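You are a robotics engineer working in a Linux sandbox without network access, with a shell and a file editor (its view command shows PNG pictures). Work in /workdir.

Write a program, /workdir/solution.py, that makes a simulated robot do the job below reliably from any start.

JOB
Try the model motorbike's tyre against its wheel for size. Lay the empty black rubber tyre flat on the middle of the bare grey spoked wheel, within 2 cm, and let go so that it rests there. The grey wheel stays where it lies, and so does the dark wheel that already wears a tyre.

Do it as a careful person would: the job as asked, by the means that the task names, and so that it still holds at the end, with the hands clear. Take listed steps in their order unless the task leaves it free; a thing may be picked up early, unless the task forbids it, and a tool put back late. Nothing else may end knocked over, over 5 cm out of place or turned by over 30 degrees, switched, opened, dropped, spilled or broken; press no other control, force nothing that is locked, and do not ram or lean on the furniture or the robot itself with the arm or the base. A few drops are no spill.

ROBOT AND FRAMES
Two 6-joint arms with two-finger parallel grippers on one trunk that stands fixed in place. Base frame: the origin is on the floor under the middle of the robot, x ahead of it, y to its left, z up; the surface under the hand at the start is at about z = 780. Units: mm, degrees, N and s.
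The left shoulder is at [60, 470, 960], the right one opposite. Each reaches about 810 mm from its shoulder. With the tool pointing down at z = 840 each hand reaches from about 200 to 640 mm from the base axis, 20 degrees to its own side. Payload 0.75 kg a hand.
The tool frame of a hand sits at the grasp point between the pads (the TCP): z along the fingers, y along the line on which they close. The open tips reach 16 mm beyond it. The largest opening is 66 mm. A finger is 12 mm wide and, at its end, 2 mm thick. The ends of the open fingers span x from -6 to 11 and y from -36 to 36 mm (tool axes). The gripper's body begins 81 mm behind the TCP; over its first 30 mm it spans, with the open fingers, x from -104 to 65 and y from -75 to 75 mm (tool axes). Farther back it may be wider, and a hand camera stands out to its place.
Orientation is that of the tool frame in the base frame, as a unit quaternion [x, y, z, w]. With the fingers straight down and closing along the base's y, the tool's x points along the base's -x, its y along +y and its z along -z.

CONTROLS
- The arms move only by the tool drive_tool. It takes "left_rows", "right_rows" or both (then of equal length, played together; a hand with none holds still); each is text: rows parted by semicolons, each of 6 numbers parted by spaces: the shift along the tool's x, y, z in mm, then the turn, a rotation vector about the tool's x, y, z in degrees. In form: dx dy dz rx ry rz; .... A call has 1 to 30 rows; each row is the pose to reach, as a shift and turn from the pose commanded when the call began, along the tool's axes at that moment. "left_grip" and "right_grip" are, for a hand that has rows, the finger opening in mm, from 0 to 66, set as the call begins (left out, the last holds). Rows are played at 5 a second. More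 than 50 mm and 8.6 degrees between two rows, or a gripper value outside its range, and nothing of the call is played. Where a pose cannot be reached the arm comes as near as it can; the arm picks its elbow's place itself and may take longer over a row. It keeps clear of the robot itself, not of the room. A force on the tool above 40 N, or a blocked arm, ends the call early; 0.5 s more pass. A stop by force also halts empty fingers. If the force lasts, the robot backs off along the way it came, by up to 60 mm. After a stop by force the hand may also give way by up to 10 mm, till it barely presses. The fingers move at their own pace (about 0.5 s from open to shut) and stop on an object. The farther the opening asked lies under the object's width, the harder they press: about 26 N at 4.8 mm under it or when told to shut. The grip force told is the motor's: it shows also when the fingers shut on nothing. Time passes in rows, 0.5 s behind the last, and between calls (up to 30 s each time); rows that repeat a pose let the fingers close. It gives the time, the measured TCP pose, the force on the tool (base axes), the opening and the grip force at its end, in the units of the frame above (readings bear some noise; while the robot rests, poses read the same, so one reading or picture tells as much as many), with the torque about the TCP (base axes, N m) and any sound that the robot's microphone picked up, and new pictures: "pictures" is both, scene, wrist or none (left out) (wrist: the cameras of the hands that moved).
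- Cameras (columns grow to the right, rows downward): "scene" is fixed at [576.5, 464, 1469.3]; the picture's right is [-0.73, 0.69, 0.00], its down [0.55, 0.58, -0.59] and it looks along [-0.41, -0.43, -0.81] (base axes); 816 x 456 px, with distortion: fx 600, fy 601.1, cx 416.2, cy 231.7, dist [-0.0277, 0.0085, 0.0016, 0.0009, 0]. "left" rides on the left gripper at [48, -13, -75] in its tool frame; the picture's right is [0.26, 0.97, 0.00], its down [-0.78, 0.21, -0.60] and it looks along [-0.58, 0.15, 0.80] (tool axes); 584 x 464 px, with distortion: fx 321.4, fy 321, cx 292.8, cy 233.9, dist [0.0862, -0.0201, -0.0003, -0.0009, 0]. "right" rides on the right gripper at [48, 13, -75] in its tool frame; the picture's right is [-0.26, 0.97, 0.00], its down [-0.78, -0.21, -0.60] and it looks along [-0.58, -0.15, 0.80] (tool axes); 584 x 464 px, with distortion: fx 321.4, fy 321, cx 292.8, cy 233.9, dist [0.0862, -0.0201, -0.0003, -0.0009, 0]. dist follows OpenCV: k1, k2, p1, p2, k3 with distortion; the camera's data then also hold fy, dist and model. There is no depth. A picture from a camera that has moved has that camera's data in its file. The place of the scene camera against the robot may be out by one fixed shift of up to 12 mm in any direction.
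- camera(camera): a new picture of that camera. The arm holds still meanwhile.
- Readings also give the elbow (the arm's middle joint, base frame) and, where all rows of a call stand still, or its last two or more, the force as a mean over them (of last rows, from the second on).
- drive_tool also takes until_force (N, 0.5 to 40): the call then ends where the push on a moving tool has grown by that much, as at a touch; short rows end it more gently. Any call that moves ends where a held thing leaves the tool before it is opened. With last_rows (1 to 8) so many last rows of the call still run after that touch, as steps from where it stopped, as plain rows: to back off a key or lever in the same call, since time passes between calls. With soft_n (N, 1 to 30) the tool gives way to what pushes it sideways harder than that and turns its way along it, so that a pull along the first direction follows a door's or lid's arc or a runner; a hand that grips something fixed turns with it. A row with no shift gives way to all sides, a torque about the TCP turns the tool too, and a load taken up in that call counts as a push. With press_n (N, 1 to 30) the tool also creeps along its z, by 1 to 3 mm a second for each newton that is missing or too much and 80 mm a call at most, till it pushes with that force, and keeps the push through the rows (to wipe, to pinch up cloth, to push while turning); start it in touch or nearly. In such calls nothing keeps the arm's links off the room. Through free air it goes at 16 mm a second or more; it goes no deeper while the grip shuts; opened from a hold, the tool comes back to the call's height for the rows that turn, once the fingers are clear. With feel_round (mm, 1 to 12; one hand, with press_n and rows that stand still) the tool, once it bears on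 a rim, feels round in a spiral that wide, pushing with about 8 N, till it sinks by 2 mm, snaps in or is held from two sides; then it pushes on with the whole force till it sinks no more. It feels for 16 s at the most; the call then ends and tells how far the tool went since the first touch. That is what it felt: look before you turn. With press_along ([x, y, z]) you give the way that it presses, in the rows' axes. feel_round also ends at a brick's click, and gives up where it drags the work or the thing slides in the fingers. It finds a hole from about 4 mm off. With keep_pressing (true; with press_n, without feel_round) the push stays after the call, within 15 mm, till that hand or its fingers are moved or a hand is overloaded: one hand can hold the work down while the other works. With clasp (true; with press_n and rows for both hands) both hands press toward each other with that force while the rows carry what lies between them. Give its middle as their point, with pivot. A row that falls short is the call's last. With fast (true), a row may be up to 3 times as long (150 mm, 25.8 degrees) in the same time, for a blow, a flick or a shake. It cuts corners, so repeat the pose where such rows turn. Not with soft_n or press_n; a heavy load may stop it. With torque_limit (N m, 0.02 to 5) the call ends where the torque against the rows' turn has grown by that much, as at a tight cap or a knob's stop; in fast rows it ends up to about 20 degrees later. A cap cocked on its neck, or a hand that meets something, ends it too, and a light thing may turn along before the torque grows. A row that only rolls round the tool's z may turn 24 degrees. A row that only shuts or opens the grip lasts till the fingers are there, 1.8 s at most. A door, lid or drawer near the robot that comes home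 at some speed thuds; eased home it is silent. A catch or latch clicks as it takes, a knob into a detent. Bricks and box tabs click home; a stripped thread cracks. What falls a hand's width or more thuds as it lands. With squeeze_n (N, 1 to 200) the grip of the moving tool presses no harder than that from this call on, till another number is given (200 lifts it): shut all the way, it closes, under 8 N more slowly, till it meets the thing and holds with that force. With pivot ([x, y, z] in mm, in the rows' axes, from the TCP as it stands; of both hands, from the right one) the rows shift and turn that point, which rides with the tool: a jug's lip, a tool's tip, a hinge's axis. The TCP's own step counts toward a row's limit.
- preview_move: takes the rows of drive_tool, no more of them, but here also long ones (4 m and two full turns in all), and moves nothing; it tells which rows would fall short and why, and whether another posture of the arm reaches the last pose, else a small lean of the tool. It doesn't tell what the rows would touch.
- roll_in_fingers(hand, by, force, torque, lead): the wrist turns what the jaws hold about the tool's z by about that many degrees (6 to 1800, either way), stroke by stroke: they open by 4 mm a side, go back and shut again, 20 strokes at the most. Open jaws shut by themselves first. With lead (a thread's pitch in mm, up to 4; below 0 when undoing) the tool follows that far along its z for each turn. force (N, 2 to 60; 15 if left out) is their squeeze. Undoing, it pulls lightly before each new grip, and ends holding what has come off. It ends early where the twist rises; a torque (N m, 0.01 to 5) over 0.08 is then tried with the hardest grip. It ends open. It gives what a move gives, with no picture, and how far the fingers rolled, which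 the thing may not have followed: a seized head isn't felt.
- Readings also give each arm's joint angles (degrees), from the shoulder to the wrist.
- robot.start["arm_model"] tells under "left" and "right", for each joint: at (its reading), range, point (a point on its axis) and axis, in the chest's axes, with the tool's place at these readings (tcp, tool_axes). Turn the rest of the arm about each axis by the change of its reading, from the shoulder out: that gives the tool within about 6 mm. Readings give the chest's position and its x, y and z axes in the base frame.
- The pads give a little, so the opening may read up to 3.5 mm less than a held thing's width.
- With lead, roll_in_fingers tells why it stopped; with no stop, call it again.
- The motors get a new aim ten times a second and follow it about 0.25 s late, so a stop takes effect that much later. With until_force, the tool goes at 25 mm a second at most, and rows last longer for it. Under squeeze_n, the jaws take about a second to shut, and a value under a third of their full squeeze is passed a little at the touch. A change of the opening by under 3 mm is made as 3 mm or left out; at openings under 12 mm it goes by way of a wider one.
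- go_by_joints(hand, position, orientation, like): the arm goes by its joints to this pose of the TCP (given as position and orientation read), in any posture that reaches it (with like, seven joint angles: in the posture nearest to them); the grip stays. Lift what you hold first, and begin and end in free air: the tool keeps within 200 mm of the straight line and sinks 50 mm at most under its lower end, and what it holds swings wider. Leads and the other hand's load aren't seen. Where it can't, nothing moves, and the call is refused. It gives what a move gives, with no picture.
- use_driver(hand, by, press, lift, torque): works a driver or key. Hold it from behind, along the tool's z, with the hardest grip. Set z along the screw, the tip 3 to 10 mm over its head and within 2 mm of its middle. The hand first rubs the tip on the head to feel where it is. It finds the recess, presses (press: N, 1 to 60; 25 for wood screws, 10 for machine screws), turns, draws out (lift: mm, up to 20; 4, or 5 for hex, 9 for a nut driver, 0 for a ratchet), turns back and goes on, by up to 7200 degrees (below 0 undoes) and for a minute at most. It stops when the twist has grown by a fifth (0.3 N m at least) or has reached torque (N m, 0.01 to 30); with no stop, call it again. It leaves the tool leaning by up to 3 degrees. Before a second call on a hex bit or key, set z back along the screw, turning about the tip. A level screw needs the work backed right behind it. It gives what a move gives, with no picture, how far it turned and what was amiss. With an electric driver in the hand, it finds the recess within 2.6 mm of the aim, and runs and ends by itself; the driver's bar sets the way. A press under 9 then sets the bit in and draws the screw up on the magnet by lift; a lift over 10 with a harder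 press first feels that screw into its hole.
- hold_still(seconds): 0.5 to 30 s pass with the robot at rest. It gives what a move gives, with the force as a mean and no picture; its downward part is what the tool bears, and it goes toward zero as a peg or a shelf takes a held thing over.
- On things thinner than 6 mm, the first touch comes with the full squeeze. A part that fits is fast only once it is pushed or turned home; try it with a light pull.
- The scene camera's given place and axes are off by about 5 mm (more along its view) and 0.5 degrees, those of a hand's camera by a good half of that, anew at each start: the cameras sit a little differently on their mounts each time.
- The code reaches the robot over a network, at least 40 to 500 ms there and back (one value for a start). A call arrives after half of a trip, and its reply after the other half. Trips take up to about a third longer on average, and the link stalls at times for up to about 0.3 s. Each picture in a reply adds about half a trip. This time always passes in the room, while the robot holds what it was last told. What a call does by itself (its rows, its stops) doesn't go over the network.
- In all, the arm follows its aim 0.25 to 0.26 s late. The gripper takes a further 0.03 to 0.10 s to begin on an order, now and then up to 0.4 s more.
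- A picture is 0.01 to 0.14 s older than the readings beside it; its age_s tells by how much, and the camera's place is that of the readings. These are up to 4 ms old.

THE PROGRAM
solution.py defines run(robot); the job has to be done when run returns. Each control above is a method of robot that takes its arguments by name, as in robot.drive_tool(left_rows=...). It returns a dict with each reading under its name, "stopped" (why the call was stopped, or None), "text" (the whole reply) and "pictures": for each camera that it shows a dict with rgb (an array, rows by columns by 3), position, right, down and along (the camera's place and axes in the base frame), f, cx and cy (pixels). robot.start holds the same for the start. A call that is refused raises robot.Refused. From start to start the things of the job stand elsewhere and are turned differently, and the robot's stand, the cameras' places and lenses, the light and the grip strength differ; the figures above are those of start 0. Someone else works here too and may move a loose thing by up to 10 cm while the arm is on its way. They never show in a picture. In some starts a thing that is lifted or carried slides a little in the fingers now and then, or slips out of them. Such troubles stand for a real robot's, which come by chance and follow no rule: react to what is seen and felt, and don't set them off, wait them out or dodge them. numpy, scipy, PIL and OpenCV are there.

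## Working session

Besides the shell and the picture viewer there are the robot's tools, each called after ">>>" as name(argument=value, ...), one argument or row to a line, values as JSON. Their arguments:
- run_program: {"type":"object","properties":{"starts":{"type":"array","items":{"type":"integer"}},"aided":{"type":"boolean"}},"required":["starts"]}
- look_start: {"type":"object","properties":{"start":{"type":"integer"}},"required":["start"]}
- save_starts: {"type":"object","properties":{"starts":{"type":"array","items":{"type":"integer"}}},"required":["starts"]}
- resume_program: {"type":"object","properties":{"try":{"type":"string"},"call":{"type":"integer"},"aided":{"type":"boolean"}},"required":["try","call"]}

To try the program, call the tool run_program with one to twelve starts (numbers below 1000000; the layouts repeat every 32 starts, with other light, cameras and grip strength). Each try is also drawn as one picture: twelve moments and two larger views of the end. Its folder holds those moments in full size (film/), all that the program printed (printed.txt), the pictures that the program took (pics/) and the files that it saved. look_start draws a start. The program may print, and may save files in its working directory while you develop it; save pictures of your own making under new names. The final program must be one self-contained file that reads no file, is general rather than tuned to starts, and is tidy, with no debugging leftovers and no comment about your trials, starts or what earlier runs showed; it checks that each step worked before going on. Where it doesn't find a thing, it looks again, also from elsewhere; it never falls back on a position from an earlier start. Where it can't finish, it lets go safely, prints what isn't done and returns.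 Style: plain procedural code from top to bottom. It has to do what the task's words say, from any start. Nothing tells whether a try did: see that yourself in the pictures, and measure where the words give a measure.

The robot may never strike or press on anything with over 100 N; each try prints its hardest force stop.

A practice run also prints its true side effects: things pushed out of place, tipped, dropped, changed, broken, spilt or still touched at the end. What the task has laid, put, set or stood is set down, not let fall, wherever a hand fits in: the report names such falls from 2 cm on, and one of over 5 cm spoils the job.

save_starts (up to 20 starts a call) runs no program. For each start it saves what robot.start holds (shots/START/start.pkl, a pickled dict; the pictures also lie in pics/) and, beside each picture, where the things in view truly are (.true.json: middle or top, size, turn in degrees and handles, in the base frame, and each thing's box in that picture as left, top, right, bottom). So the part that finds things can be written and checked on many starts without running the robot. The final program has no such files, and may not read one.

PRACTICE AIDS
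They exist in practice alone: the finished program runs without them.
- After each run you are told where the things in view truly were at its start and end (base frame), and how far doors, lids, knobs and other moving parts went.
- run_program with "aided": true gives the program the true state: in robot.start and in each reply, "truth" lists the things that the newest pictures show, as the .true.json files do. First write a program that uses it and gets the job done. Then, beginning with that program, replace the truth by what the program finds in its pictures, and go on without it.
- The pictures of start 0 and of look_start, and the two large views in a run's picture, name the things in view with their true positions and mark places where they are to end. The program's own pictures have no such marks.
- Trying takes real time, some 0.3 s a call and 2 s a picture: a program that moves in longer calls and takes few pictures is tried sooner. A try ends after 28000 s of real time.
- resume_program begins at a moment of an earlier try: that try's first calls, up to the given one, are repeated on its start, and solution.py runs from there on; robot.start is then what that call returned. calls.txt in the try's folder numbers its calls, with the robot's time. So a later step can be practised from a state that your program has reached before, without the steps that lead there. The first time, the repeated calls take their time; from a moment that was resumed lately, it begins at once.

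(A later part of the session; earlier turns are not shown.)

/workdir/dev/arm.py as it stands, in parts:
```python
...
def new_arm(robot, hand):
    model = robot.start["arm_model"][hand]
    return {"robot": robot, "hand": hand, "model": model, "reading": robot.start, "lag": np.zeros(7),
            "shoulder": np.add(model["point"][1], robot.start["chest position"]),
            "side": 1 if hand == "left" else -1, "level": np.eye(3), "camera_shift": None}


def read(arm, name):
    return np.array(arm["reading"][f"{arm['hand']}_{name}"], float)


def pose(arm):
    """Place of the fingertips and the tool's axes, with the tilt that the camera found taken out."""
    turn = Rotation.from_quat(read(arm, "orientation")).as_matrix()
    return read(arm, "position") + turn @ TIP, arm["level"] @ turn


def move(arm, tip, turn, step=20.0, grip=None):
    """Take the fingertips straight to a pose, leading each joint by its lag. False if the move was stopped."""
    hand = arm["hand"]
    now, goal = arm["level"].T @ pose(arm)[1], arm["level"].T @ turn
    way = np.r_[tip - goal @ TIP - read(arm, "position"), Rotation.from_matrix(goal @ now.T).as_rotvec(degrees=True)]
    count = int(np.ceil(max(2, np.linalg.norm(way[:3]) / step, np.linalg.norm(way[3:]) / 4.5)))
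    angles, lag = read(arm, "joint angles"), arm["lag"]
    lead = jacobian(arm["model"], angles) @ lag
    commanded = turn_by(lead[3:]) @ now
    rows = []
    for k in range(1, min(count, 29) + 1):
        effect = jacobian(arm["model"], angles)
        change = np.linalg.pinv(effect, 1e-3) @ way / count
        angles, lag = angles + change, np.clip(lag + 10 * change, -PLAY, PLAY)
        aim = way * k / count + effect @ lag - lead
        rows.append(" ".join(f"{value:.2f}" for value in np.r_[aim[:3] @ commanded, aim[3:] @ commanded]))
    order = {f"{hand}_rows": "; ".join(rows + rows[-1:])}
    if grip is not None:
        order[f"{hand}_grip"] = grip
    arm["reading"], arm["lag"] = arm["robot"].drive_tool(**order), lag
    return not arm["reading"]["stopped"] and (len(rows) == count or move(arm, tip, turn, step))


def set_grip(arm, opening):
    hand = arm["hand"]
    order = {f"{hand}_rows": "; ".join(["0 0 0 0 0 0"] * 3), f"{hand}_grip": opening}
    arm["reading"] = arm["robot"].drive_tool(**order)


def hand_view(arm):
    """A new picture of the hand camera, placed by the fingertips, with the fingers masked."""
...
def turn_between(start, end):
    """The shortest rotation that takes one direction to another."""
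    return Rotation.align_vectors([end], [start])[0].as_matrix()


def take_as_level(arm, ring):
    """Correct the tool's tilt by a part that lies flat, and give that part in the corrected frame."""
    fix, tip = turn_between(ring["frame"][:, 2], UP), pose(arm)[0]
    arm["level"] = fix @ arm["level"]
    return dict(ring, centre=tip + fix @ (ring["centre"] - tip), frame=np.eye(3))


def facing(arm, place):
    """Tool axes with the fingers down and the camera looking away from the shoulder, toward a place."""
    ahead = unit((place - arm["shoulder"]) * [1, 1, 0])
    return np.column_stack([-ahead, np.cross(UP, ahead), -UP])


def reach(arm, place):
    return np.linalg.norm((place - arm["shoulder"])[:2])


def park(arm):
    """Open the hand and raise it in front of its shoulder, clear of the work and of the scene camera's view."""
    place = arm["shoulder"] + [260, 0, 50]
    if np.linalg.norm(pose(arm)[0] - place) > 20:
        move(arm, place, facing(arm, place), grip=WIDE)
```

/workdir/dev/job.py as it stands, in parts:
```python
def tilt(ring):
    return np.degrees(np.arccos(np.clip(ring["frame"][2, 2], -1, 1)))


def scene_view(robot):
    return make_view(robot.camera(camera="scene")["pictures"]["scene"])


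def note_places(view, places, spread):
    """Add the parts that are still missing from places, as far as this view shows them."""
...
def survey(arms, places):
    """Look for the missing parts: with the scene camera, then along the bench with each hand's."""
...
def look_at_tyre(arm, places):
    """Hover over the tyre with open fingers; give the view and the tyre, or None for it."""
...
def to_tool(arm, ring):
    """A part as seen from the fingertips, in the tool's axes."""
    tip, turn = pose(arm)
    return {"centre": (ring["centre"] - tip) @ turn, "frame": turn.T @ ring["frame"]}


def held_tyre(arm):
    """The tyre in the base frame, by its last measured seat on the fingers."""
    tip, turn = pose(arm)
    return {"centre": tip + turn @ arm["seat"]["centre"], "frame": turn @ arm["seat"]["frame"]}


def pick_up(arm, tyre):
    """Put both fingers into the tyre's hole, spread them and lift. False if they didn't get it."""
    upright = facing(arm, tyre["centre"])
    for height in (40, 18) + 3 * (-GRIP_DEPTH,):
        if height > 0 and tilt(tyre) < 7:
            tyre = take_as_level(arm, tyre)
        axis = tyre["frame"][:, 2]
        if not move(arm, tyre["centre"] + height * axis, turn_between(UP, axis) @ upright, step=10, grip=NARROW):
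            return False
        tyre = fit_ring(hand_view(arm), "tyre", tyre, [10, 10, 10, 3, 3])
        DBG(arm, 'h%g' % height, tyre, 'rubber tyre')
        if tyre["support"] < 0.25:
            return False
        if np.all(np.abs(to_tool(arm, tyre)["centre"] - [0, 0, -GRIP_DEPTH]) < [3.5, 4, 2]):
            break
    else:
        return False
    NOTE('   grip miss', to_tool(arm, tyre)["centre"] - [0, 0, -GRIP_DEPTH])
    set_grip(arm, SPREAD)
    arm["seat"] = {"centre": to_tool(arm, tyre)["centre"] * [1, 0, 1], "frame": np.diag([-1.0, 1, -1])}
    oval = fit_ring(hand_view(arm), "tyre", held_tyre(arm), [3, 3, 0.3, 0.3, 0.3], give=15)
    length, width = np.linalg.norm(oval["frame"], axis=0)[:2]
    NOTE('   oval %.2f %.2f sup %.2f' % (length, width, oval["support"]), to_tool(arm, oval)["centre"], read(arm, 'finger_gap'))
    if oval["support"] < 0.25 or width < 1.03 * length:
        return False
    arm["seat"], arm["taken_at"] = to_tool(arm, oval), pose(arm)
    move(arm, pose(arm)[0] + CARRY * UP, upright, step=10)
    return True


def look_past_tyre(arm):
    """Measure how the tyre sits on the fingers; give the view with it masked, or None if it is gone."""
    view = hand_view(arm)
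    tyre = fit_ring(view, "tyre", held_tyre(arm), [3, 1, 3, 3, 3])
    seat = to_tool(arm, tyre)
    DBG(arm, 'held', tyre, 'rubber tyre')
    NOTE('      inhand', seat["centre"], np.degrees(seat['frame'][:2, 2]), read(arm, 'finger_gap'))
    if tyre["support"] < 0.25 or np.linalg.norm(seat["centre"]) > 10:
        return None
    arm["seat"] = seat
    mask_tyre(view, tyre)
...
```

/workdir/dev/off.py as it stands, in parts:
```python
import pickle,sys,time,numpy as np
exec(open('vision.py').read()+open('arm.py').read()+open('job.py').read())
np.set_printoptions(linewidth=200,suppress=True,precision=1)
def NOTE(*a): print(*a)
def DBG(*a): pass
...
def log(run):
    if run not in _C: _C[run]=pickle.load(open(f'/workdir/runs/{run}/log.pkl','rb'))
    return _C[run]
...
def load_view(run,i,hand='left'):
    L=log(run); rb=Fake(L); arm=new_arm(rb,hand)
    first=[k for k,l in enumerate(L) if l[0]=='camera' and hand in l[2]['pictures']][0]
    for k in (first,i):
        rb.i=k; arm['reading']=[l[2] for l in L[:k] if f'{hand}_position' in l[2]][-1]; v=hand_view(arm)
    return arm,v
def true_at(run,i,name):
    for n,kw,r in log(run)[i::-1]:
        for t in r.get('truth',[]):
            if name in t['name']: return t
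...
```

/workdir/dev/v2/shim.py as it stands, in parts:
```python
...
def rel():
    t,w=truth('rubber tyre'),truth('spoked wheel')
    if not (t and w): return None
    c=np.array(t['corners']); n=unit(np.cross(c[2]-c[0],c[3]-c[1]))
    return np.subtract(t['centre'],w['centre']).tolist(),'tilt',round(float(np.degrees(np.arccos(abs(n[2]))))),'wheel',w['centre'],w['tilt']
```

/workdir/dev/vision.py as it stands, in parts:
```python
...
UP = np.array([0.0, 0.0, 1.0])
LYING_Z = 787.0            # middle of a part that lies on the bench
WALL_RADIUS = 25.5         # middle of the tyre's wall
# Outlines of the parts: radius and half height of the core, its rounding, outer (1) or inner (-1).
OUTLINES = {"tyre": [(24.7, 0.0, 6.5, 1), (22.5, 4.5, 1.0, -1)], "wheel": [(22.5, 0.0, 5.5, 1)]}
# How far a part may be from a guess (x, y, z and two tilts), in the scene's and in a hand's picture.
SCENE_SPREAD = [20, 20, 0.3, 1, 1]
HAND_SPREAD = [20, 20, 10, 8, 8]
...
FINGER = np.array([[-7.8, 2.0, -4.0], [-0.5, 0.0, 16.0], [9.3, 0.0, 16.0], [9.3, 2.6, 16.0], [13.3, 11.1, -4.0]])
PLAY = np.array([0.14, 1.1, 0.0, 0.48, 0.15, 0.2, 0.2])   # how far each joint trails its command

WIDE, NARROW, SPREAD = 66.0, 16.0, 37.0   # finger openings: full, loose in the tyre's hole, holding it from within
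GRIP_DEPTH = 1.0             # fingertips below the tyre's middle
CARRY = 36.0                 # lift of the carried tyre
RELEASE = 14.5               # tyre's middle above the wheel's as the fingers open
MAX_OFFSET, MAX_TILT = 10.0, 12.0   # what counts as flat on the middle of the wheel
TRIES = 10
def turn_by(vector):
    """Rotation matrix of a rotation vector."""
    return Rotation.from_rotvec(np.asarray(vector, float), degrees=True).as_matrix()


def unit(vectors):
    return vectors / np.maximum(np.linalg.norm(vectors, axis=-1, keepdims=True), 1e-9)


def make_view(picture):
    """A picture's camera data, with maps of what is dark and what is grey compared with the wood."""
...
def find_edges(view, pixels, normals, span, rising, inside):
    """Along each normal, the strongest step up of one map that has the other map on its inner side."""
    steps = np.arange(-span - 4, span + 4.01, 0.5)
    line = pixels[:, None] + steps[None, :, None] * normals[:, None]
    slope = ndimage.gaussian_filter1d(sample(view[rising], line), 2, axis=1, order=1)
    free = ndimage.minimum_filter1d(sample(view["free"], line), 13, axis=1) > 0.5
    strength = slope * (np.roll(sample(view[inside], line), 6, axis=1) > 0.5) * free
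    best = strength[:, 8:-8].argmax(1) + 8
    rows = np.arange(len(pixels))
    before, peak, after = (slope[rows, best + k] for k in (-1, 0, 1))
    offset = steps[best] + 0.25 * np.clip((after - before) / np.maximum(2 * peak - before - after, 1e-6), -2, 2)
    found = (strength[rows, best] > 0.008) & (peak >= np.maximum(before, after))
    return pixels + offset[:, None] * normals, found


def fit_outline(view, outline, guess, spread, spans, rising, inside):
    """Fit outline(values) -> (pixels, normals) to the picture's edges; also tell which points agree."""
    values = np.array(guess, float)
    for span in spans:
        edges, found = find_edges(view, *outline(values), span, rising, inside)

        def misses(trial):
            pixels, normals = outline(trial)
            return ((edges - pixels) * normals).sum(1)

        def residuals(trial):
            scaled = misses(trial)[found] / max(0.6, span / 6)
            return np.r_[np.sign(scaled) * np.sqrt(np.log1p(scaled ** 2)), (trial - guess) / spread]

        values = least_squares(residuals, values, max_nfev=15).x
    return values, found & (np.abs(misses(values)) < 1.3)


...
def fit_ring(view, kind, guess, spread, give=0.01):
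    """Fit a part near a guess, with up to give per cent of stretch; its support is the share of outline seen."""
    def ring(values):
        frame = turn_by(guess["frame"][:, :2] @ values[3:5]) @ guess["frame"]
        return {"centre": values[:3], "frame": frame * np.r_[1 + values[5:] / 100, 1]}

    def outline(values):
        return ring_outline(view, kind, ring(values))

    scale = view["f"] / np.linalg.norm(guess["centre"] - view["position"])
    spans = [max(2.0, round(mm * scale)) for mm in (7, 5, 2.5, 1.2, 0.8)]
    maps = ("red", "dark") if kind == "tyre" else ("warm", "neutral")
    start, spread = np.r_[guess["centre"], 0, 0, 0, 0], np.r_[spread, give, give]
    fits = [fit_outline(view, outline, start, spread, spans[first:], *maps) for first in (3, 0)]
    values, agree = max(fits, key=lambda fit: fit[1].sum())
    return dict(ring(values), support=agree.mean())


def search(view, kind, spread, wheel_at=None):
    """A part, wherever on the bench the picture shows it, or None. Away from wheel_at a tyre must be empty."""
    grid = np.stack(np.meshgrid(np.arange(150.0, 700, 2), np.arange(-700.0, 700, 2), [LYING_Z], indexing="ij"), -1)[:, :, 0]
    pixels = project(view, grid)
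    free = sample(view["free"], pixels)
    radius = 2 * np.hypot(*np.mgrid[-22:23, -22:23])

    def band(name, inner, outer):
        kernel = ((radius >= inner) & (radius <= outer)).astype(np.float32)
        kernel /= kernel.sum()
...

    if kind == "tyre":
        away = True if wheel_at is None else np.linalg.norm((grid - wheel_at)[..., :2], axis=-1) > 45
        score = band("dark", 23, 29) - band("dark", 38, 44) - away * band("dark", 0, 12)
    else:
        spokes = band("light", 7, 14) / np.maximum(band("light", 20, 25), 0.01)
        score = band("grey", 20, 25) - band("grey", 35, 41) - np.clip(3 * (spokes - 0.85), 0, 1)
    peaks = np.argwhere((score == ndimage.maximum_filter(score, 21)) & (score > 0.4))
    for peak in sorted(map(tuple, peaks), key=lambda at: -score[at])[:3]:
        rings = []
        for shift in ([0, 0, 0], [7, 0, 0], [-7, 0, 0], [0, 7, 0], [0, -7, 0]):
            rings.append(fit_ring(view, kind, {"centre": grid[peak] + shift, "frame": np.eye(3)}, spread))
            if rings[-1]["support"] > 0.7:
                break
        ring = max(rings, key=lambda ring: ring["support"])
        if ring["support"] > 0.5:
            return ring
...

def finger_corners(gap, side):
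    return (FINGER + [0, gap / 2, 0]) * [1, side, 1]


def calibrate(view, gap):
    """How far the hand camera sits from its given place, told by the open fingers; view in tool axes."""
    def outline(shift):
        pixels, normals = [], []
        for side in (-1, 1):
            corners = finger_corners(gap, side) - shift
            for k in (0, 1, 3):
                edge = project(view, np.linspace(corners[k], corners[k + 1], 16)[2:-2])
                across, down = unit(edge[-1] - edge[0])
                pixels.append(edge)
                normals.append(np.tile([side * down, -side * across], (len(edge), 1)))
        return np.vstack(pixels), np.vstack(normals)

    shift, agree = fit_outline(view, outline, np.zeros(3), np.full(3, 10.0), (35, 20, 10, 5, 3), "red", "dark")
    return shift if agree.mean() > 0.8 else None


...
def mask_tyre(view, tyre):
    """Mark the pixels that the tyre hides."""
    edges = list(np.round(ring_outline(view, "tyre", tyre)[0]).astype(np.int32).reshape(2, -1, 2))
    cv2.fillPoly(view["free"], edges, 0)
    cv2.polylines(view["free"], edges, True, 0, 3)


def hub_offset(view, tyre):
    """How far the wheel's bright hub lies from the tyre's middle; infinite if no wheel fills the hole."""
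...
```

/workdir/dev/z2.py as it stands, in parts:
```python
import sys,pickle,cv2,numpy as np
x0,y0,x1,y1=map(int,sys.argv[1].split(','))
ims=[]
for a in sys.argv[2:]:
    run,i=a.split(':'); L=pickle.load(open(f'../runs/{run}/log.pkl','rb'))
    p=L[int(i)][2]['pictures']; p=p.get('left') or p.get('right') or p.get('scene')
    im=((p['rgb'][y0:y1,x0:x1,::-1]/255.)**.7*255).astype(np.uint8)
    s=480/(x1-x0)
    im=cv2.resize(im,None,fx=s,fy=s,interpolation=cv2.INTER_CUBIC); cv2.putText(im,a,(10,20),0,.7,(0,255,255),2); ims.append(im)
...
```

```bash
cd /workdir/dev && f() { sed "s/\.0\b//g; s/lvl.*//; s/'//g; s/  */ /g"; }; head -28 ../runs/010_start8/notes.txt | f; echo; for s in 10 11 12 13 14; do echo == $s; grep -E 'oval|wheel|RELEASE|RISEN|PUT|NONE|!' ../runs/010_start$s/notes.txt | grep -v places | f | sed 's/tip [^]]*]//; s/tilt \[[^]]*]//' | tr '\n' ';' | cut -c1-900; echo; done
```

```text
places {wheel: array([308.8, 100.1, 787. ]), tyre: array([430.6, 293.9, 787. ])}
3 hover tip [416.3 301.2 872.6] err [-2.3 -4.4 -1. ] tilt [2. 1.4] sup 0.93 
 hub 15.8 contrast 0.28 neutral 0.00 tilt 2
5 h40 tip [441.1 296.9 826.8] err [ 0.2 -1.5 -1. ] tilt [-0.7 0.1] sup 0.74 
7 h18 tip [439. 300.2 803.2] err [-0.8 -1.3 -0.5] tilt [ 0.5 -0.1] sup 0.59 
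9 h-1 tip [438.8 298.1 785.6] err [-0.9 -1.2 -0.2] tilt [-0.2 0.2] sup 0.41 
 grip miss [ 0.1 0.7 -0.2]
 oval 0.89 1.09 sup 0.44 [ 0.3 0.5 -1.9] 35.4
13 held tip [440.2 297.1 821.3] err [-0.9 -1.6 1.7] tilt [ 1.2 -1.3] sup 0.52 
 inhand [ 0.1 0.2 -2.3] [-1.8 -0.9] 35.6
 miss [0.7 1.2 0.4]
15 held tip [360.9 135.6 821.8] err [-2.2 -1.9 3.4] tilt [ 0.3 -0.9] sup 0.47 
 inhand [ 0.4 0.2 -1.7] [-2.7 -0.9] 35.6
15 wheel NONE [320, 109, 787]
 miss [-1. 1.6 -2.3]
18 held tip [359.5 135.9 819.7] err [-2.1 -1.3 3.5] tilt [ 0.4 -0.5] sup 0.47 
 inhand [ 0.4 0.8 -1.8] [-2.6 -0.9] 35.6
18 wheel NONE [320, 109, 787]
 miss [-0.2 -0.1 0. ]
21 held tip [359.9 133.9 821.9] err [-2. -1.3 2.7] tilt [-0.2 0.2] sup 0.46 
 inhand [ 0.5 0.5 -1.9] [-2.5 -0.9] 35.6
21 wheel NONE [320, 109, 787]
 miss [ 1.5 -1.5 1.9]
24 held tip [361.7 132.3 823.8] err [-1.6 -2.1 2.6] tilt [-0.3 0.6] sup 0.45 
 inhand [ 0. 0.9 -1.9] [-2.5 -0.7] 35.6
24 wheel NONE [320, 109, 787]
 miss [-0.5 1.4 -0.6]
27 held tip [359.1 135.4 821.2] err [-1.9 -1.7 3.2] tilt [0.3 0.7] sup 0.44 

== 10
 oval 0.90 1.10 sup 0.39 [ 0.1 0.5 -2.3] 35.5;15 wheel  err [-0.4 2.7 -1.1]  sup 0.60 ;17 wheel34  err [-0.2 2.4 -0.2]  sup 0.51 ;19 wheel23  err [-0.3 2.4 -0.2]  sup 0.04 ;23 wheel  err [-1.1 3.1 -0.5]  sup 0.72 ;25 wheel34  err [-0.4 2.3 -0.1]  sup 0.62 ;27 wheel23  err [-0.5 2.3 -0.3]  sup 0.51 ; RELEASE ([-1, 0, 13], tilt, 3, wheel, [448, 49, 787], 0); OPENED ([0, -1, 12], tilt, 4, wheel, [448, 49, 787], 0); RISEN ([0, -1, 12], tilt, 4, wheel, [448, 49, 787], 0);

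== 11
 oval 0.89 1.09 sup 0.41 [ 1.7 -0.1 -3.2] 35.1;15 wheel  err [-3.1 -5.2 3.6]  sup 0.57 ;17 wheel34  err [-5.7 -2.3 4.5]  sup 0.67 ;19 wheel23  err [-5.4 -2.4 4.1]  sup 0.50 ; RELEASE ([0, 0, 14], tilt, 3, wheel, [320, 56, 787], 0); OPENED ([1, -2, 12], tilt, 4, wheel, [320, 56, 787], 0); RISEN ([1, -2, 12], tilt, 4, wheel, [320, 56, 787], 0);

== 12
 oval 0.89 1.09 sup 0.42 [ 0.6 0.3 -2.3] 35.8;15 wheel NONE [376, 50, 787];18 wheel NONE [376, 50, 787];21 wheel NONE [376, 50, 787];24 wheel NONE [376, 50, 787];27 wheel NONE [376, 50, 787];PUT BACK; OPENED ([65, 201, 0], tilt, 0, wheel, [376, 50, 787], 0); RISEN ([65, 201, 0], tilt, 0, wheel, [376, 50, 787], 0); oval 0.88 1.11 sup 0.40 [-0.3 0.2 -3. ] 35.5;49 wheel NONE [376, 50, 787];52 wheel NONE [376, 50, 787];55 wheel NONE [376, 50, 787];58 wheel  err [ 3.3 8.3 -1.7]  sup 0.53 ;60 wheel34  err [ 3.4 9.3 -0.1]  sup 0.53 ;62 wheel23  err [ 3.7 9.5 -0.3]  sup 0.54 ; RELEASE ([1, -1, 15], tilt, 2, wheel, [376, 50, 787], 0); OPENED ([1, -1, 12], tilt, 4, wheel, [376, 50, 787], 0); RISEN ([1, -1, 12], tilt, 4, wheel, [376, 50, 787], 0);

== 13
 oval 0.88 1.09 sup 0.45 [ 1.4 -0.7 -3. ] 35.3;15 wheel NONE [361, -11, 787];PUT BACK; OPENED ([79, 211, 0], tilt, 0, wheel, [361, -11, 787], 0); RISEN ([79, 211, 0], tilt, 0, wheel, [361, -11, 787], 0); oval 0.90 1.12 sup 0.45 [-1.3 -0.4 -2.9] 35.9;39 wheel  err [-0.3 12.5 -0.2]  sup 0.54 ;41 wheel34  err [ 0.6 12.2 1.1]  sup 0.49 ;43 wheel23  err [ 0.5 12.2 1. ]  sup 0.51 ; RELEASE ([1, 1, 15], tilt, 5, wheel, [361, -11, 787], 0); OPENED ([2, -1, 12], tilt, 4, wheel, [361, -11, 787], 0); RISEN ([2, -1, 12], tilt, 4, wheel, [361, -11, 787], 0);

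== 14
 oval 0.89 1.10 sup 0.49 [ 0.2 -0.5 -2.3] 35.4;15 wheel  err [145. -90.8 -5.8]  sup 0.60 ; ! 16 drive_tool [left hand out of reach, approached as far as the arm can: row 7 (row 7: joint 2 at its end (1 is at the shoulder); short by 19 mm and 1 degrees)]; ! 17 drive_tool [left hand out of reach, approached as far as the arm can: row 1 (row 1: joint 2 at its end (1 is at the shoulder); short by 24 mm and 2 degrees)]; ! 18 drive_tool [left hand out of reach, approached as far as the arm can: row 1 (row 1: joint 2 at its end (1 is at the shoulder); short by 23 mm and 2 degrees)]; ! 19 drive_tool [left hand out of reach, approached as far as the arm can: row 1 (row 1: joint 2 at its end (1 is at the shoulder); short by 21 mm and 2 degrees)];20 wheel NONE [302, 34, 787];24 wheel  err [144.6 -91.4 -5.5]  sup 0.57 ; ! 25 drive_tool [left hand out of reach, approached as far as the arm can: row 6
```

```bash
cd /workdir/dev && python z2.py 0,0,584,400 010_start8:15 010_start12:15 010_start13:15 010_start14:15 010_start10:19 010_start10:27
```

```text
(no output)
```

View /workdir/pics/w.png

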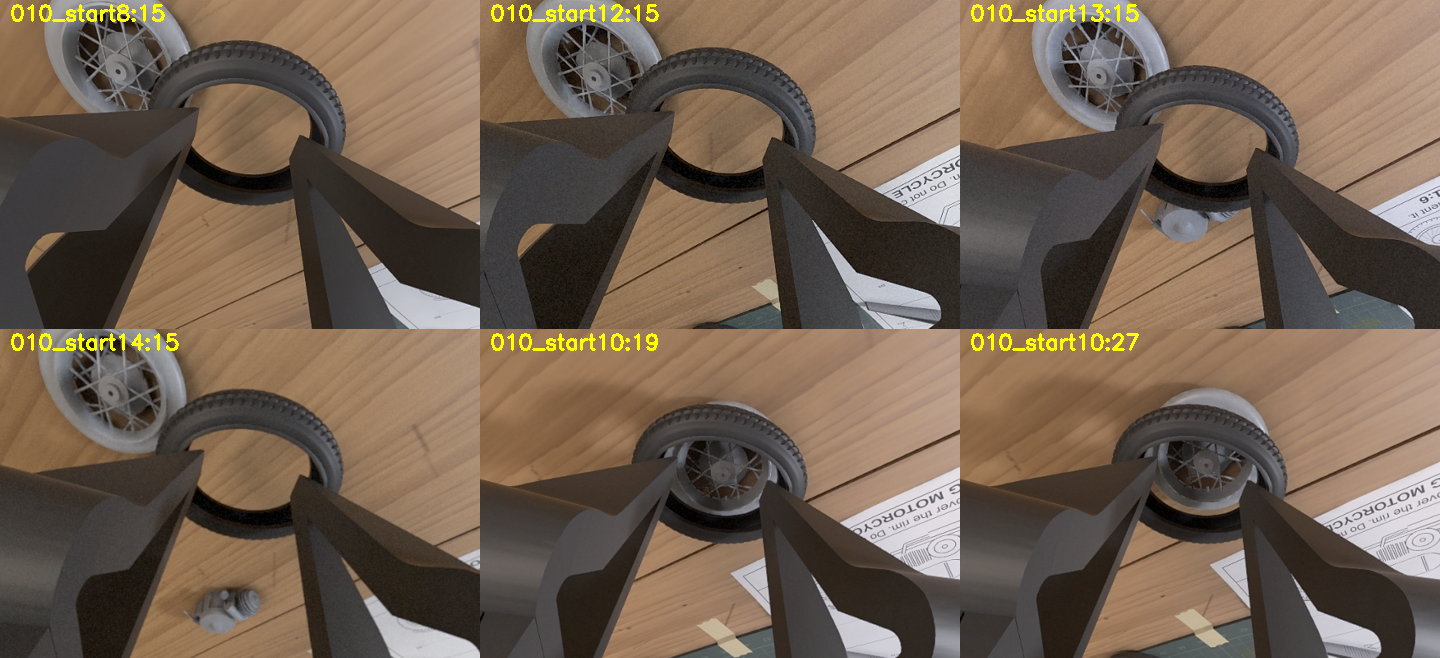

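```bash
cd /workdir/dev && f() { sed "s/\.0\b//g; s/lvl.*true//; s/'//g; s/  */ /g"; }; grep -A9 '^15 wheel' ../runs/010_start10/notes.txt | f; python - <<'E'
s=open('vision.py').read()
s=s.replace('''    """Along each normal, the strongest step up of one map that has the other map on its inner side."""''','''    """Along each normal, the strongest step up of one map with the other on its inner side; which are found, which in sight."""''')
s=s.replace('''    return pixels + offset[:, None] * normals, found
''','''    return pixels + offset[:, None] * normals, found, free[:, len(steps) // 2]
''')
s=s.replace('''"""Fit outline(values) -> (pixels, normals) to the picture's edges; also tell which points agree."""''','''"""Fit outline(values) -> (pixels, normals) to the picture's edges; also give the share in sight that agrees."""''')
s=s.replace("edges, found = find_edges(","edges, found, in_sight = find_edges(")
s=s.replace("    return values, found & (np.abs(misses(values)) < 1.3)\n","    agree = found & in_sight & (np.abs(misses(values)) < 1.3)\n    return values, agree.sum() / max(in_sight.sum(), len(agree) / 3)\n")
s=s.replace('''    values, agree = max(fits, key=lambda fit: fit[1].sum())
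    return dict(ring(values), support=agree.mean())''','''    values, support = max(fits, key=lambda fit: fit[1])
    return dict(ring(values), support=support)''')
s=s.replace('''    shift, agree = fit_outline(view, outline, np.zeros(3)''','''    shift, support = fit_outline(view, outline, np.zeros(3)''').replace("agree.mean() > 0.8","support > 0.8")
s=s.replace('''def search(view, kind, spread, wheel_at=None):
    """A part, wherever on the bench the picture shows it, or None. Away from wheel_at a tyre must be empty."""''','''def likely_places(view, kind, wheel_at):
    """Places on the bench that look like a part, the best first. Away from wheel_at a tyre must be empty."""''')
old=s[s.index('    for peak in sorted(map(tuple'):s.index('def finger_corners')]
new='''    SC[:] = sorted((score[tuple(p)] for p in peaks), reverse=True)
    return [grid[peak] for peak in sorted(map(tuple, peaks), key=lambda at: -score[at])]


def search(view, kind, spread, wheel_at=None):
    """A part, wherever on the bench the picture shows it; None if it isn't seen."""
    for place in likely_places(view, kind, wheel_at)[:3]:
        rings = []
        for shift in ([0, 0, 0], [7, 0, 0], [-7, 0, 0], [0, 7, 0], [0, -7, 0]):
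            rings.append(fit_ring(view, kind, {"centre": place + shift, "frame": np.eye(3)}, spread))
            if rings[-1]["support"] > 0.8:
                break
        ring = max(rings, key=lambda ring: ring["support"])
        if ring["support"] > 0.6:
            return ring
    return None


'''
s=s.replace(old,new)
open('vision.py','w').write(s)
E
cat > t4.py <<'E'
exec(open('off.py').read()); SC=[]
import glob,json,os
from multiprocessing import Pool
def cands(v,kind,spread,true):
    out=[]
    P=likely_places(v,kind,None); sc=list(SC)
    for p,s in list(zip(P,sc))[:4]:
        rs=[fit_ring(v,kind,{'centre':p+sh,'frame':np.eye(3)},spread) for sh in ([0,0,0],[7,0,0],[-7,0,0],[0,7,0],[0,-7,0])]
        r=max(rs,key=lambda r:r['support'])
        out.append(('T' if np.linalg.norm((r['centre']-true)[:2])<25 else 'f',round(float(s),2),round(float(r['support']),2)))
    return out
def job(a):
    if a[0]=='scene':
        S=pickle.load(open(f'/workdir/shots/{a[1]}/start.pkl','rb')); T=json.load(open(glob.glob(f'/workdir/shots/{a[1]}/pics/*scene*.true.json')[0])); T=T if isinstance(T,list) else T['things']
        v=make_view(S['pictures']['scene'])
        return a,[cands(v,k,SCENE_SPREAD,np.array([t for t in T if n in t['name']][0]['centre'])) for k,n in (('wheel','spoked'),('tyre','rubber'))]
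    arm,v=load_view(*a); tip,turn=pose(arm)
    if 30<read(arm,'finger_gap')<40:
        mask_tyre(v,fit_ring(v,'tyre',{'centre':tip+turn@[0,0,-2],'frame':turn@np.diag([-.89,1.1,-1])},[3,1,3,3,3]))
    return a,[cands(v,'wheel',HAND_SPREAD,np.array(true_at(*a,'spoked')['centre']))]
if __name__=='__main__':
    with Pool(os.cpu_count()) as p:
        R=p.map(job,[('scene',s) for s in range(20)])
        for k in (0,1):
            c=[x for a,r in R for x in r[k]]
            print('scene',k,'true',[x[1:] for x in c if x[0]=='T'],'false',sorted([x[1:] for x in c if x[0]=='f'],key=lambda x:-x[1])[:12])
        for a,r in p.map(job,[(f'010_start{s}',15) for s in (8,10,11,12,13,14)]+[('010_start14',24),('010_start12',49)]): print(a,r)
E
nproc; time python t4.py
```

```text
15 wheel tip [487.2 80.8 819. ] err [-0.4 2.7 -1.1] tilt [-1.1 0.1] sup 0.60 [448, 49, 787]
 miss [-0.5 1.9 -2.1]
17 held tip [446.1 53.7 816.6] err [-0.7 2.9 -0.3] tilt [ 0.4 -0.3] sup 0.49 [447, 51, 819]
 inhand [ 0. 0.2 -2.1] [-2. -1.6] 35.9
17 wheel34 tip [446.1 53.7 816.6] err [-0.2 2.4 -0.2] tilt [-0.1 -0. ] sup 0.51 [448, 49, 787]
 miss [-3.2 1.1 -2.3]
19 held tip [444.5 52.3 805.4] err [-0.3 2.5 -0.5] tilt [ 0.4 -1. ] sup 0.43 [445, 50, 808]
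 inhand [-0.1 0.2 -2.1] [-2.1 -1.9] 35.9
19 wheel23 tip [444.5 52.3 805.4] err [-0.3 2.4 -0.2] tilt [-0.1 -0. ] sup 0.04 [448, 49, 787]
 miss [ 3.8 -2.1 5.8]
2
scene 0 true [(1.0, 1.0), (0.99, 1.0), (0.98, 1.0), (0.89, 1.0), (1.0, 1.0), (0.98, 1.0), (0.98, 0.92), (0.96, 1.0), (0.97, 1.0), (1.0, 1.0), (0.98, 1.0), (0.99, 1.0), (0.95, 0.97), (0.91, 0.9), (1.0, 1.0), (1.0, 1.0), (1.0, 1.0), (0.98, 1.0), (0.99, 0.89), (0.98, 1.0)] false [(0.67, 0.72), (0.42, 0.67), (0.49, 0.58), (0.42, 0.55), (0.53, 0.47), (0.54, 0.46), (0.5, 0.46), (0.55, 0.46), (0.52, 0.42), (0.49, 0.42), (0.42, 0.4), (0.42, 0.4)]
scene 1 true [(0.99, 0.96), (0.98, 0.99), (1.0, 0.97), (0.98, 0.89), (0.99, 1.0), (1.0, 0.94), (0.99, 0.93), (1.0, 0.97), (0.98, 0.98), (0.99, 0.91), (1.0, 0.9), (0.99, 0.94), (0.99, 0.89), (0.99, 0.91), (0.95, 0.92), (0.97, 0.99), (0.91, 0.86), (0.97, 0.9), (0.98, 0.9), (1.0, 0.97)] false []
('010_start8', 15) [[('T', 0.84, 1.0)]]
('010_start10', 15) [[('T', 0.95, 1.0), ('f', 0.63, 0.03), ('f', 0.61, 0.26), ('f', 0.46, 0.0)]]
('010_start11', 15) [[('f', 0.69, 0.56), ('T', 0.68, 0.95), ('f', 0.55, 0.54)]]
('010_start12', 15) [[('T', 0.96, 1.0), ('f', 0.7, 0.29), ('f', 0.61, 0.29)]]
('010_start13', 15) [[('T', 0.89, 1.0), ('f', 0.6, 0.38), ('f', 0.59, 0.38)]]
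('010_start14', 15) [[('T', 0.95, 1.0), ('f', 0.41, 0.58)]]
('010_start14', 24) [[('T', 0.94, 1.0), ('f', 0.44, 0.57)]]
('010_start12', 49) [[('T', 0.97, 1.0), ('f', 0.69, 0.38), ('f', 0.65, 0.33)]]
real	0m36.720s
user	1m11.164s
sys	0m0.518s
```

```bash
cd /workdir/dev && python - <<'E'
s=open('vision.py').read()
s=s.replace('''    SC[:] = sorted((score[tuple(p)] for p in peaks), reverse=True)
''','')
s=s.replace('''        if ring["support"] > 0.6:
            return ring''','''        if ring["support"] > MIN_SUPPORT[kind]:
            return ring''')
s=s.replace('''# How far a part may be from a guess''','''MIN_SUPPORT = {"tyre": 0.6, "wheel": 0.8}   # share of its visible outline that a found part must show
# How far a part may be from a guess''')
s=s.replace('''WALL_RADIUS = 25.5         # middle of the tyre's wall
''','''TYRE_RADIUS = 31.2
WALL_RADIUS = 25.5         # middle of the tyre's wall
''')
s=s.replace('''# how far each joint trails its command
''','''# how far each joint trails its command
EASY_REACH = 570.0         # from the shoulder, with the fingers straight down
''')
open('vision.py','w').write(s)

s=open('arm.py').read()
old=s[s.index('def facing('):s.index('def park(')]
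s=s.replace(old,'''def reach(arm, place):
    return np.linalg.norm((place - arm["shoulder"])[:2])


def facing(arm, place):
    """Tool axes over a place: fingers down, camera looking away from the shoulder, leaning outward if it is far."""
    ahead = unit((place - arm["shoulder"]) * [1, 1, 0])
    across = np.cross(UP, ahead)
    lean = np.clip((reach(arm, place) - EASY_REACH) / 4, 0, 20)
    return turn_by(-lean * across) @ np.column_stack([-ahead, across, -UP])


''')
s=s.replace('''    arm["reading"], arm["lag"] = arm["robot"].drive_tool(**order), lag
    return not''','''    try:
        arm["reading"], arm["lag"] = arm["robot"].drive_tool(**order), lag
    except arm["robot"].Refused:
        NOTE('  ! REFUSED', order)
        return False
    return not''')
open('arm.py','w').write(s)

s=open('job.py').read()
s=s[:s.index('def pick_up(')]+'''def pick_up(arm, tyre):
    """Put both fingers into the tyre's hole, spread them and lift. False if they didn't get it."""
    upright = facing(arm, tyre["centre"])
    for height in (40, 18) + 3 * (-GRIP_DEPTH,):
        if height > 0 and tilt(tyre) < 7:
            tyre = take_as_level(arm, tyre)
        axis = tyre["frame"][:, 2]
        if not move(arm, tyre["centre"] + height * axis, turn_between(UP, axis) @ upright, step=10, grip=NARROW):
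            return False
        tyre = fit_ring(hand_view(arm), "tyre", tyre, [10, 10, 10, 3, 3])
        DBG(arm, 'h%g' % height, tyre, 'rubber tyre')
        if tyre["support"] < 0.45:
            return False
        if np.all(np.abs(to_tool(arm, tyre)["centre"] - [0, 0, -GRIP_DEPTH]) < [3.5, 4, 2]):
            break
    else:
        return False
    NOTE('   grip miss', to_tool(arm, tyre)["centre"] - [0, 0, -GRIP_DEPTH])
    set_grip(arm, SPREAD)
    tip, turn = pose(arm)
    tyre["frame"] = turn_between(-turn[:, 2], tyre["frame"][:, 2]) @ turn * [-1, 1, -1]
    oval = fit_ring(hand_view(arm), "tyre", tyre, [3, 3, 0.3, 0.3, 0.3], give=15)
    length, width = np.linalg.norm(oval["frame"], axis=0)[:2]
    NOTE('   oval %.2f %.2f sup %.2f' % (length, width, oval["support"]), to_tool(arm, oval)["centre"], read(arm, 'finger_gap'))
    if oval["support"] < 0.45 or width < 1.05 * length:   # spread fingers that bear on the tyre make it oval
        return False
    arm["seat"], arm["taken_at"] = to_tool(arm, oval), (tip, turn)
    move(arm, tip + CARRY * UP, upright, step=10)
    return True


def look_past_tyre(arm):
    """Measure how the tyre sits on the fingers; give the view with it masked, or None if it isn't seen there."""
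    view = hand_view(arm)
    tyre = fit_ring(view, "tyre", held_tyre(arm), [3, 1, 3, 3, 3])
    seat = to_tool(arm, tyre)
    DBG(arm, 'held', tyre, 'rubber tyre')
    NOTE('      inhand', seat["centre"], np.degrees(seat['frame'][:2, 2]), read(arm, 'finger_gap'))
    if tyre["support"] < 0.45 or np.linalg.norm(seat["centre"]) > 10:
        return None
    arm["seat"] = seat
    mask_tyre(view, tyre)
    return view


def carry(arm, centre, upright, step=20.0):
    """Bring the held tyre's middle to a point, level unless the tool leans. False if it didn't get there."""
    axis = -upright[:, 2]
    turn = turn_between(upright @ arm["seat"]["frame"][:, 2], axis) @ upright
    centre = centre + TYRE_RADIUS * np.linalg.norm(axis[:2]) * UP   # room for the low edge of a leaning tyre
    for _ in range(4):
        if not move(arm, centre - turn @ arm["seat"]["centre"], turn, step):
            return False
        miss = np.abs(held_tyre(arm)["centre"] - centre).max()
        NOTE('      miss', held_tyre(arm)["centre"] - centre)
        if miss < max(2, step / 3):
            return True
    return miss < 5


def lower_onto_wheel(arm, places):
    """Carry the tyre to the wheel and lower it to the rim. False if the wheel or the tyre is lost."""
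    if look_past_tyre(arm) is None:
        return False
    for _ in range(4):
        upright = facing(arm, places["wheel"])
        carry(arm, places["wheel"] + CARRY * UP + 62 * arm["side"] * upright[:, 1], upright)
        view = look_past_tyre(arm)
        if view is None:
            return False
        seen = search(view, "wheel", HAND_SPREAD)
        DBG(arm, 'wheel', seen, 'spoked wheel')
        wheel = seen or search(scene_view(arm["robot"]), "wheel", SCENE_SPREAD)
        expected = places.pop("wheel")
        if wheel is None:
            return False
        places["wheel"] = wheel["centre"]
        if seen is None or np.linalg.norm((wheel["centre"] - expected)[:2]) > 20:
            continue
        wheel = take_as_level(arm, wheel)
        for above in (34, 26):
            carry(arm, wheel["centre"] + above * UP, upright, step=10)
            view = look_past_tyre(arm)
            if view is None:
                return False
            wheel = fit_ring(view, "wheel", wheel, [6, 6, 0.3, 0.3, 0.3])
            DBG(arm, 'wheel%d' % above, wheel, 'spoked wheel')
            if wheel["support"] < 0.4:
                break
        else:
            if carry(arm, wheel["centre"] + RELEASE * UP, upright, step=3):
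                NOTE('   RELEASE', rel())
                places.update(wheel=wheel["centre"], tyre=wheel["centre"] + RELEASE * UP)
                return True
        carry(arm, np.r_[held_tyre(arm)["centre"][:2], wheel["centre"][2] + CARRY], upright, step=10)
    return False


def put_back(arm):
    """Lower the tyre to where it was taken from; if it isn't seen on the fingers, stay above what may lie there."""
    tip, turn = arm["taken_at"]
    move(arm, np.r_[pose(arm)[0][:2], tip[2] + CARRY], pose(arm)[1], step=10)
    move(arm, tip + CARRY * UP, turn)
    move(arm, tip + 14 * UP, turn, step=10)
    if look_past_tyre(arm) is not None:
        move(arm, tip + 2 * UP, turn, step=10)


def let_go(arm):
    """Draw the fingers together and straight up out of the hole."""
    set_grip(arm, NARROW)
    NOTE('   OPENED', rel())
    tip, turn = pose(arm)
    move(arm, tip + 30 * UP, turn, step=10)
    NOTE('   RISEN', rel())


def run(robot):
    arms = [new_arm(robot, hand) for hand in ("left", "right")]
    places = {}
    note_places(make_view(robot.start["pictures"]["scene"]), places, SCENE_SPREAD)
    outcome = "Not done: the tyre is not on the wheel."
    for _ in range(TRIES):
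        if len(places) < 2 and not survey(arms, places):
            outcome = f"Not done: the {' and the '.join(sorted(OUTLINES.keys() - places))} could not be found."
            break
        arm, other = sorted(arms, key=lambda arm: max(reach(arm, place) for place in places.values()))
        park(other)
        view, tyre = look_at_tyre(arm, places)
        if tyre is None:
            continue
        offset = hub_offset(view, tyre)
        if offset < MAX_OFFSET and tilt(tyre) < MAX_TILT:
            outcome = f"Done: the tyre rests on the wheel, {offset:.0f} mm from its middle."
            break
        if pick_up(arm, tyre) and not lower_onto_wheel(arm, places):
            NOTE('PUT BACK')
            put_back(arm)
            del places["tyre"]
        let_go(arm)
    for arm in arms:
        park(arm)
    print(outcome)
'''
open('job.py','w').write(s)
E
python - <<'E'
exec(open('off.py').read())
for run,i in [('005_start1',26),('005_start2',26),('005_start3',26),('005_start4',26)]:
    r=log(run)[i][2]
    if 'scene' not in r.get('pictures',{}): print(run,'no scene'); continue
    v=make_view(r['pictures']['scene']); t,w=true_at(run,i,'rubber'),true_at(run,i,'spoked')
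    f=search(v,'tyre',SCENE_SPREAD,np.array(w['centre'])+[5,5,0]); g=search(v,'wheel',SCENE_SPREAD)
    print(run,f and (f['centre']-t['centre'],f['support']),g)
E
python t3.py | grep rel; cat vision.py arm.py job.py shim.py > ../solution.py
```

```text
005_start1 (array([ -5.2,   1.3, -11.9]), np.float64(0.7013888888888888)) None
005_start2 (array([-18.8,   0.7, -11.8]), np.float64(0.7916666666666666)) None
005_start3 (array([  7.9,   4.7, -11.9]), np.float64(0.7847222222222222)) None
005_start4 (array([ 13.1,  -8.3, -12. ]), np.float64(0.8333333333333334)) None
005_start1 23 rel [ 6.  5. 12.] tilt 6 ('| err', array([ 2.5, -0.8, -1.6]), 'sup 0.76') 1.49s
005_start2 23 rel [ 2.  0. 12.] tilt 4 ('| err', array([-3.8, -4.3, -1.6]), 'sup 0.78') 1.55s
005_start2 57 rel [ 2.  0. 12.] tilt 4 ('| err', array([-3.4, -3.5, -0.9]), 'sup 0.79') 1.62s
005_start3 23 rel [ 2.  3. 12.] tilt 4 ('| err', array([ 7.8,  6.4, -3.3]), 'sup 0.81') 0.33s
005_start4 23 rel [ 4. -2. 12.] tilt 5 ('| err', array([ 1.7,  4.8, -0.9]), 'sup 0.78') 1.61s
004_start1 35 rel [-23. -17.   7.] tilt 20 ('| err', array([ 2.3, -0.4, -0.9]), 'sup 0.82') 0.97s
005_start4 3 rel [ 59. 126.   0.] tilt 0 ('| err', array([-0.2,  4.6, -1.8]), 'sup 0.94') 0.28s
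005_start2 3 rel [54. 82.  0.] tilt 0 ('| err', array([-2.9, -4. , -1.8]), 'sup 0.94') 0.27s
```

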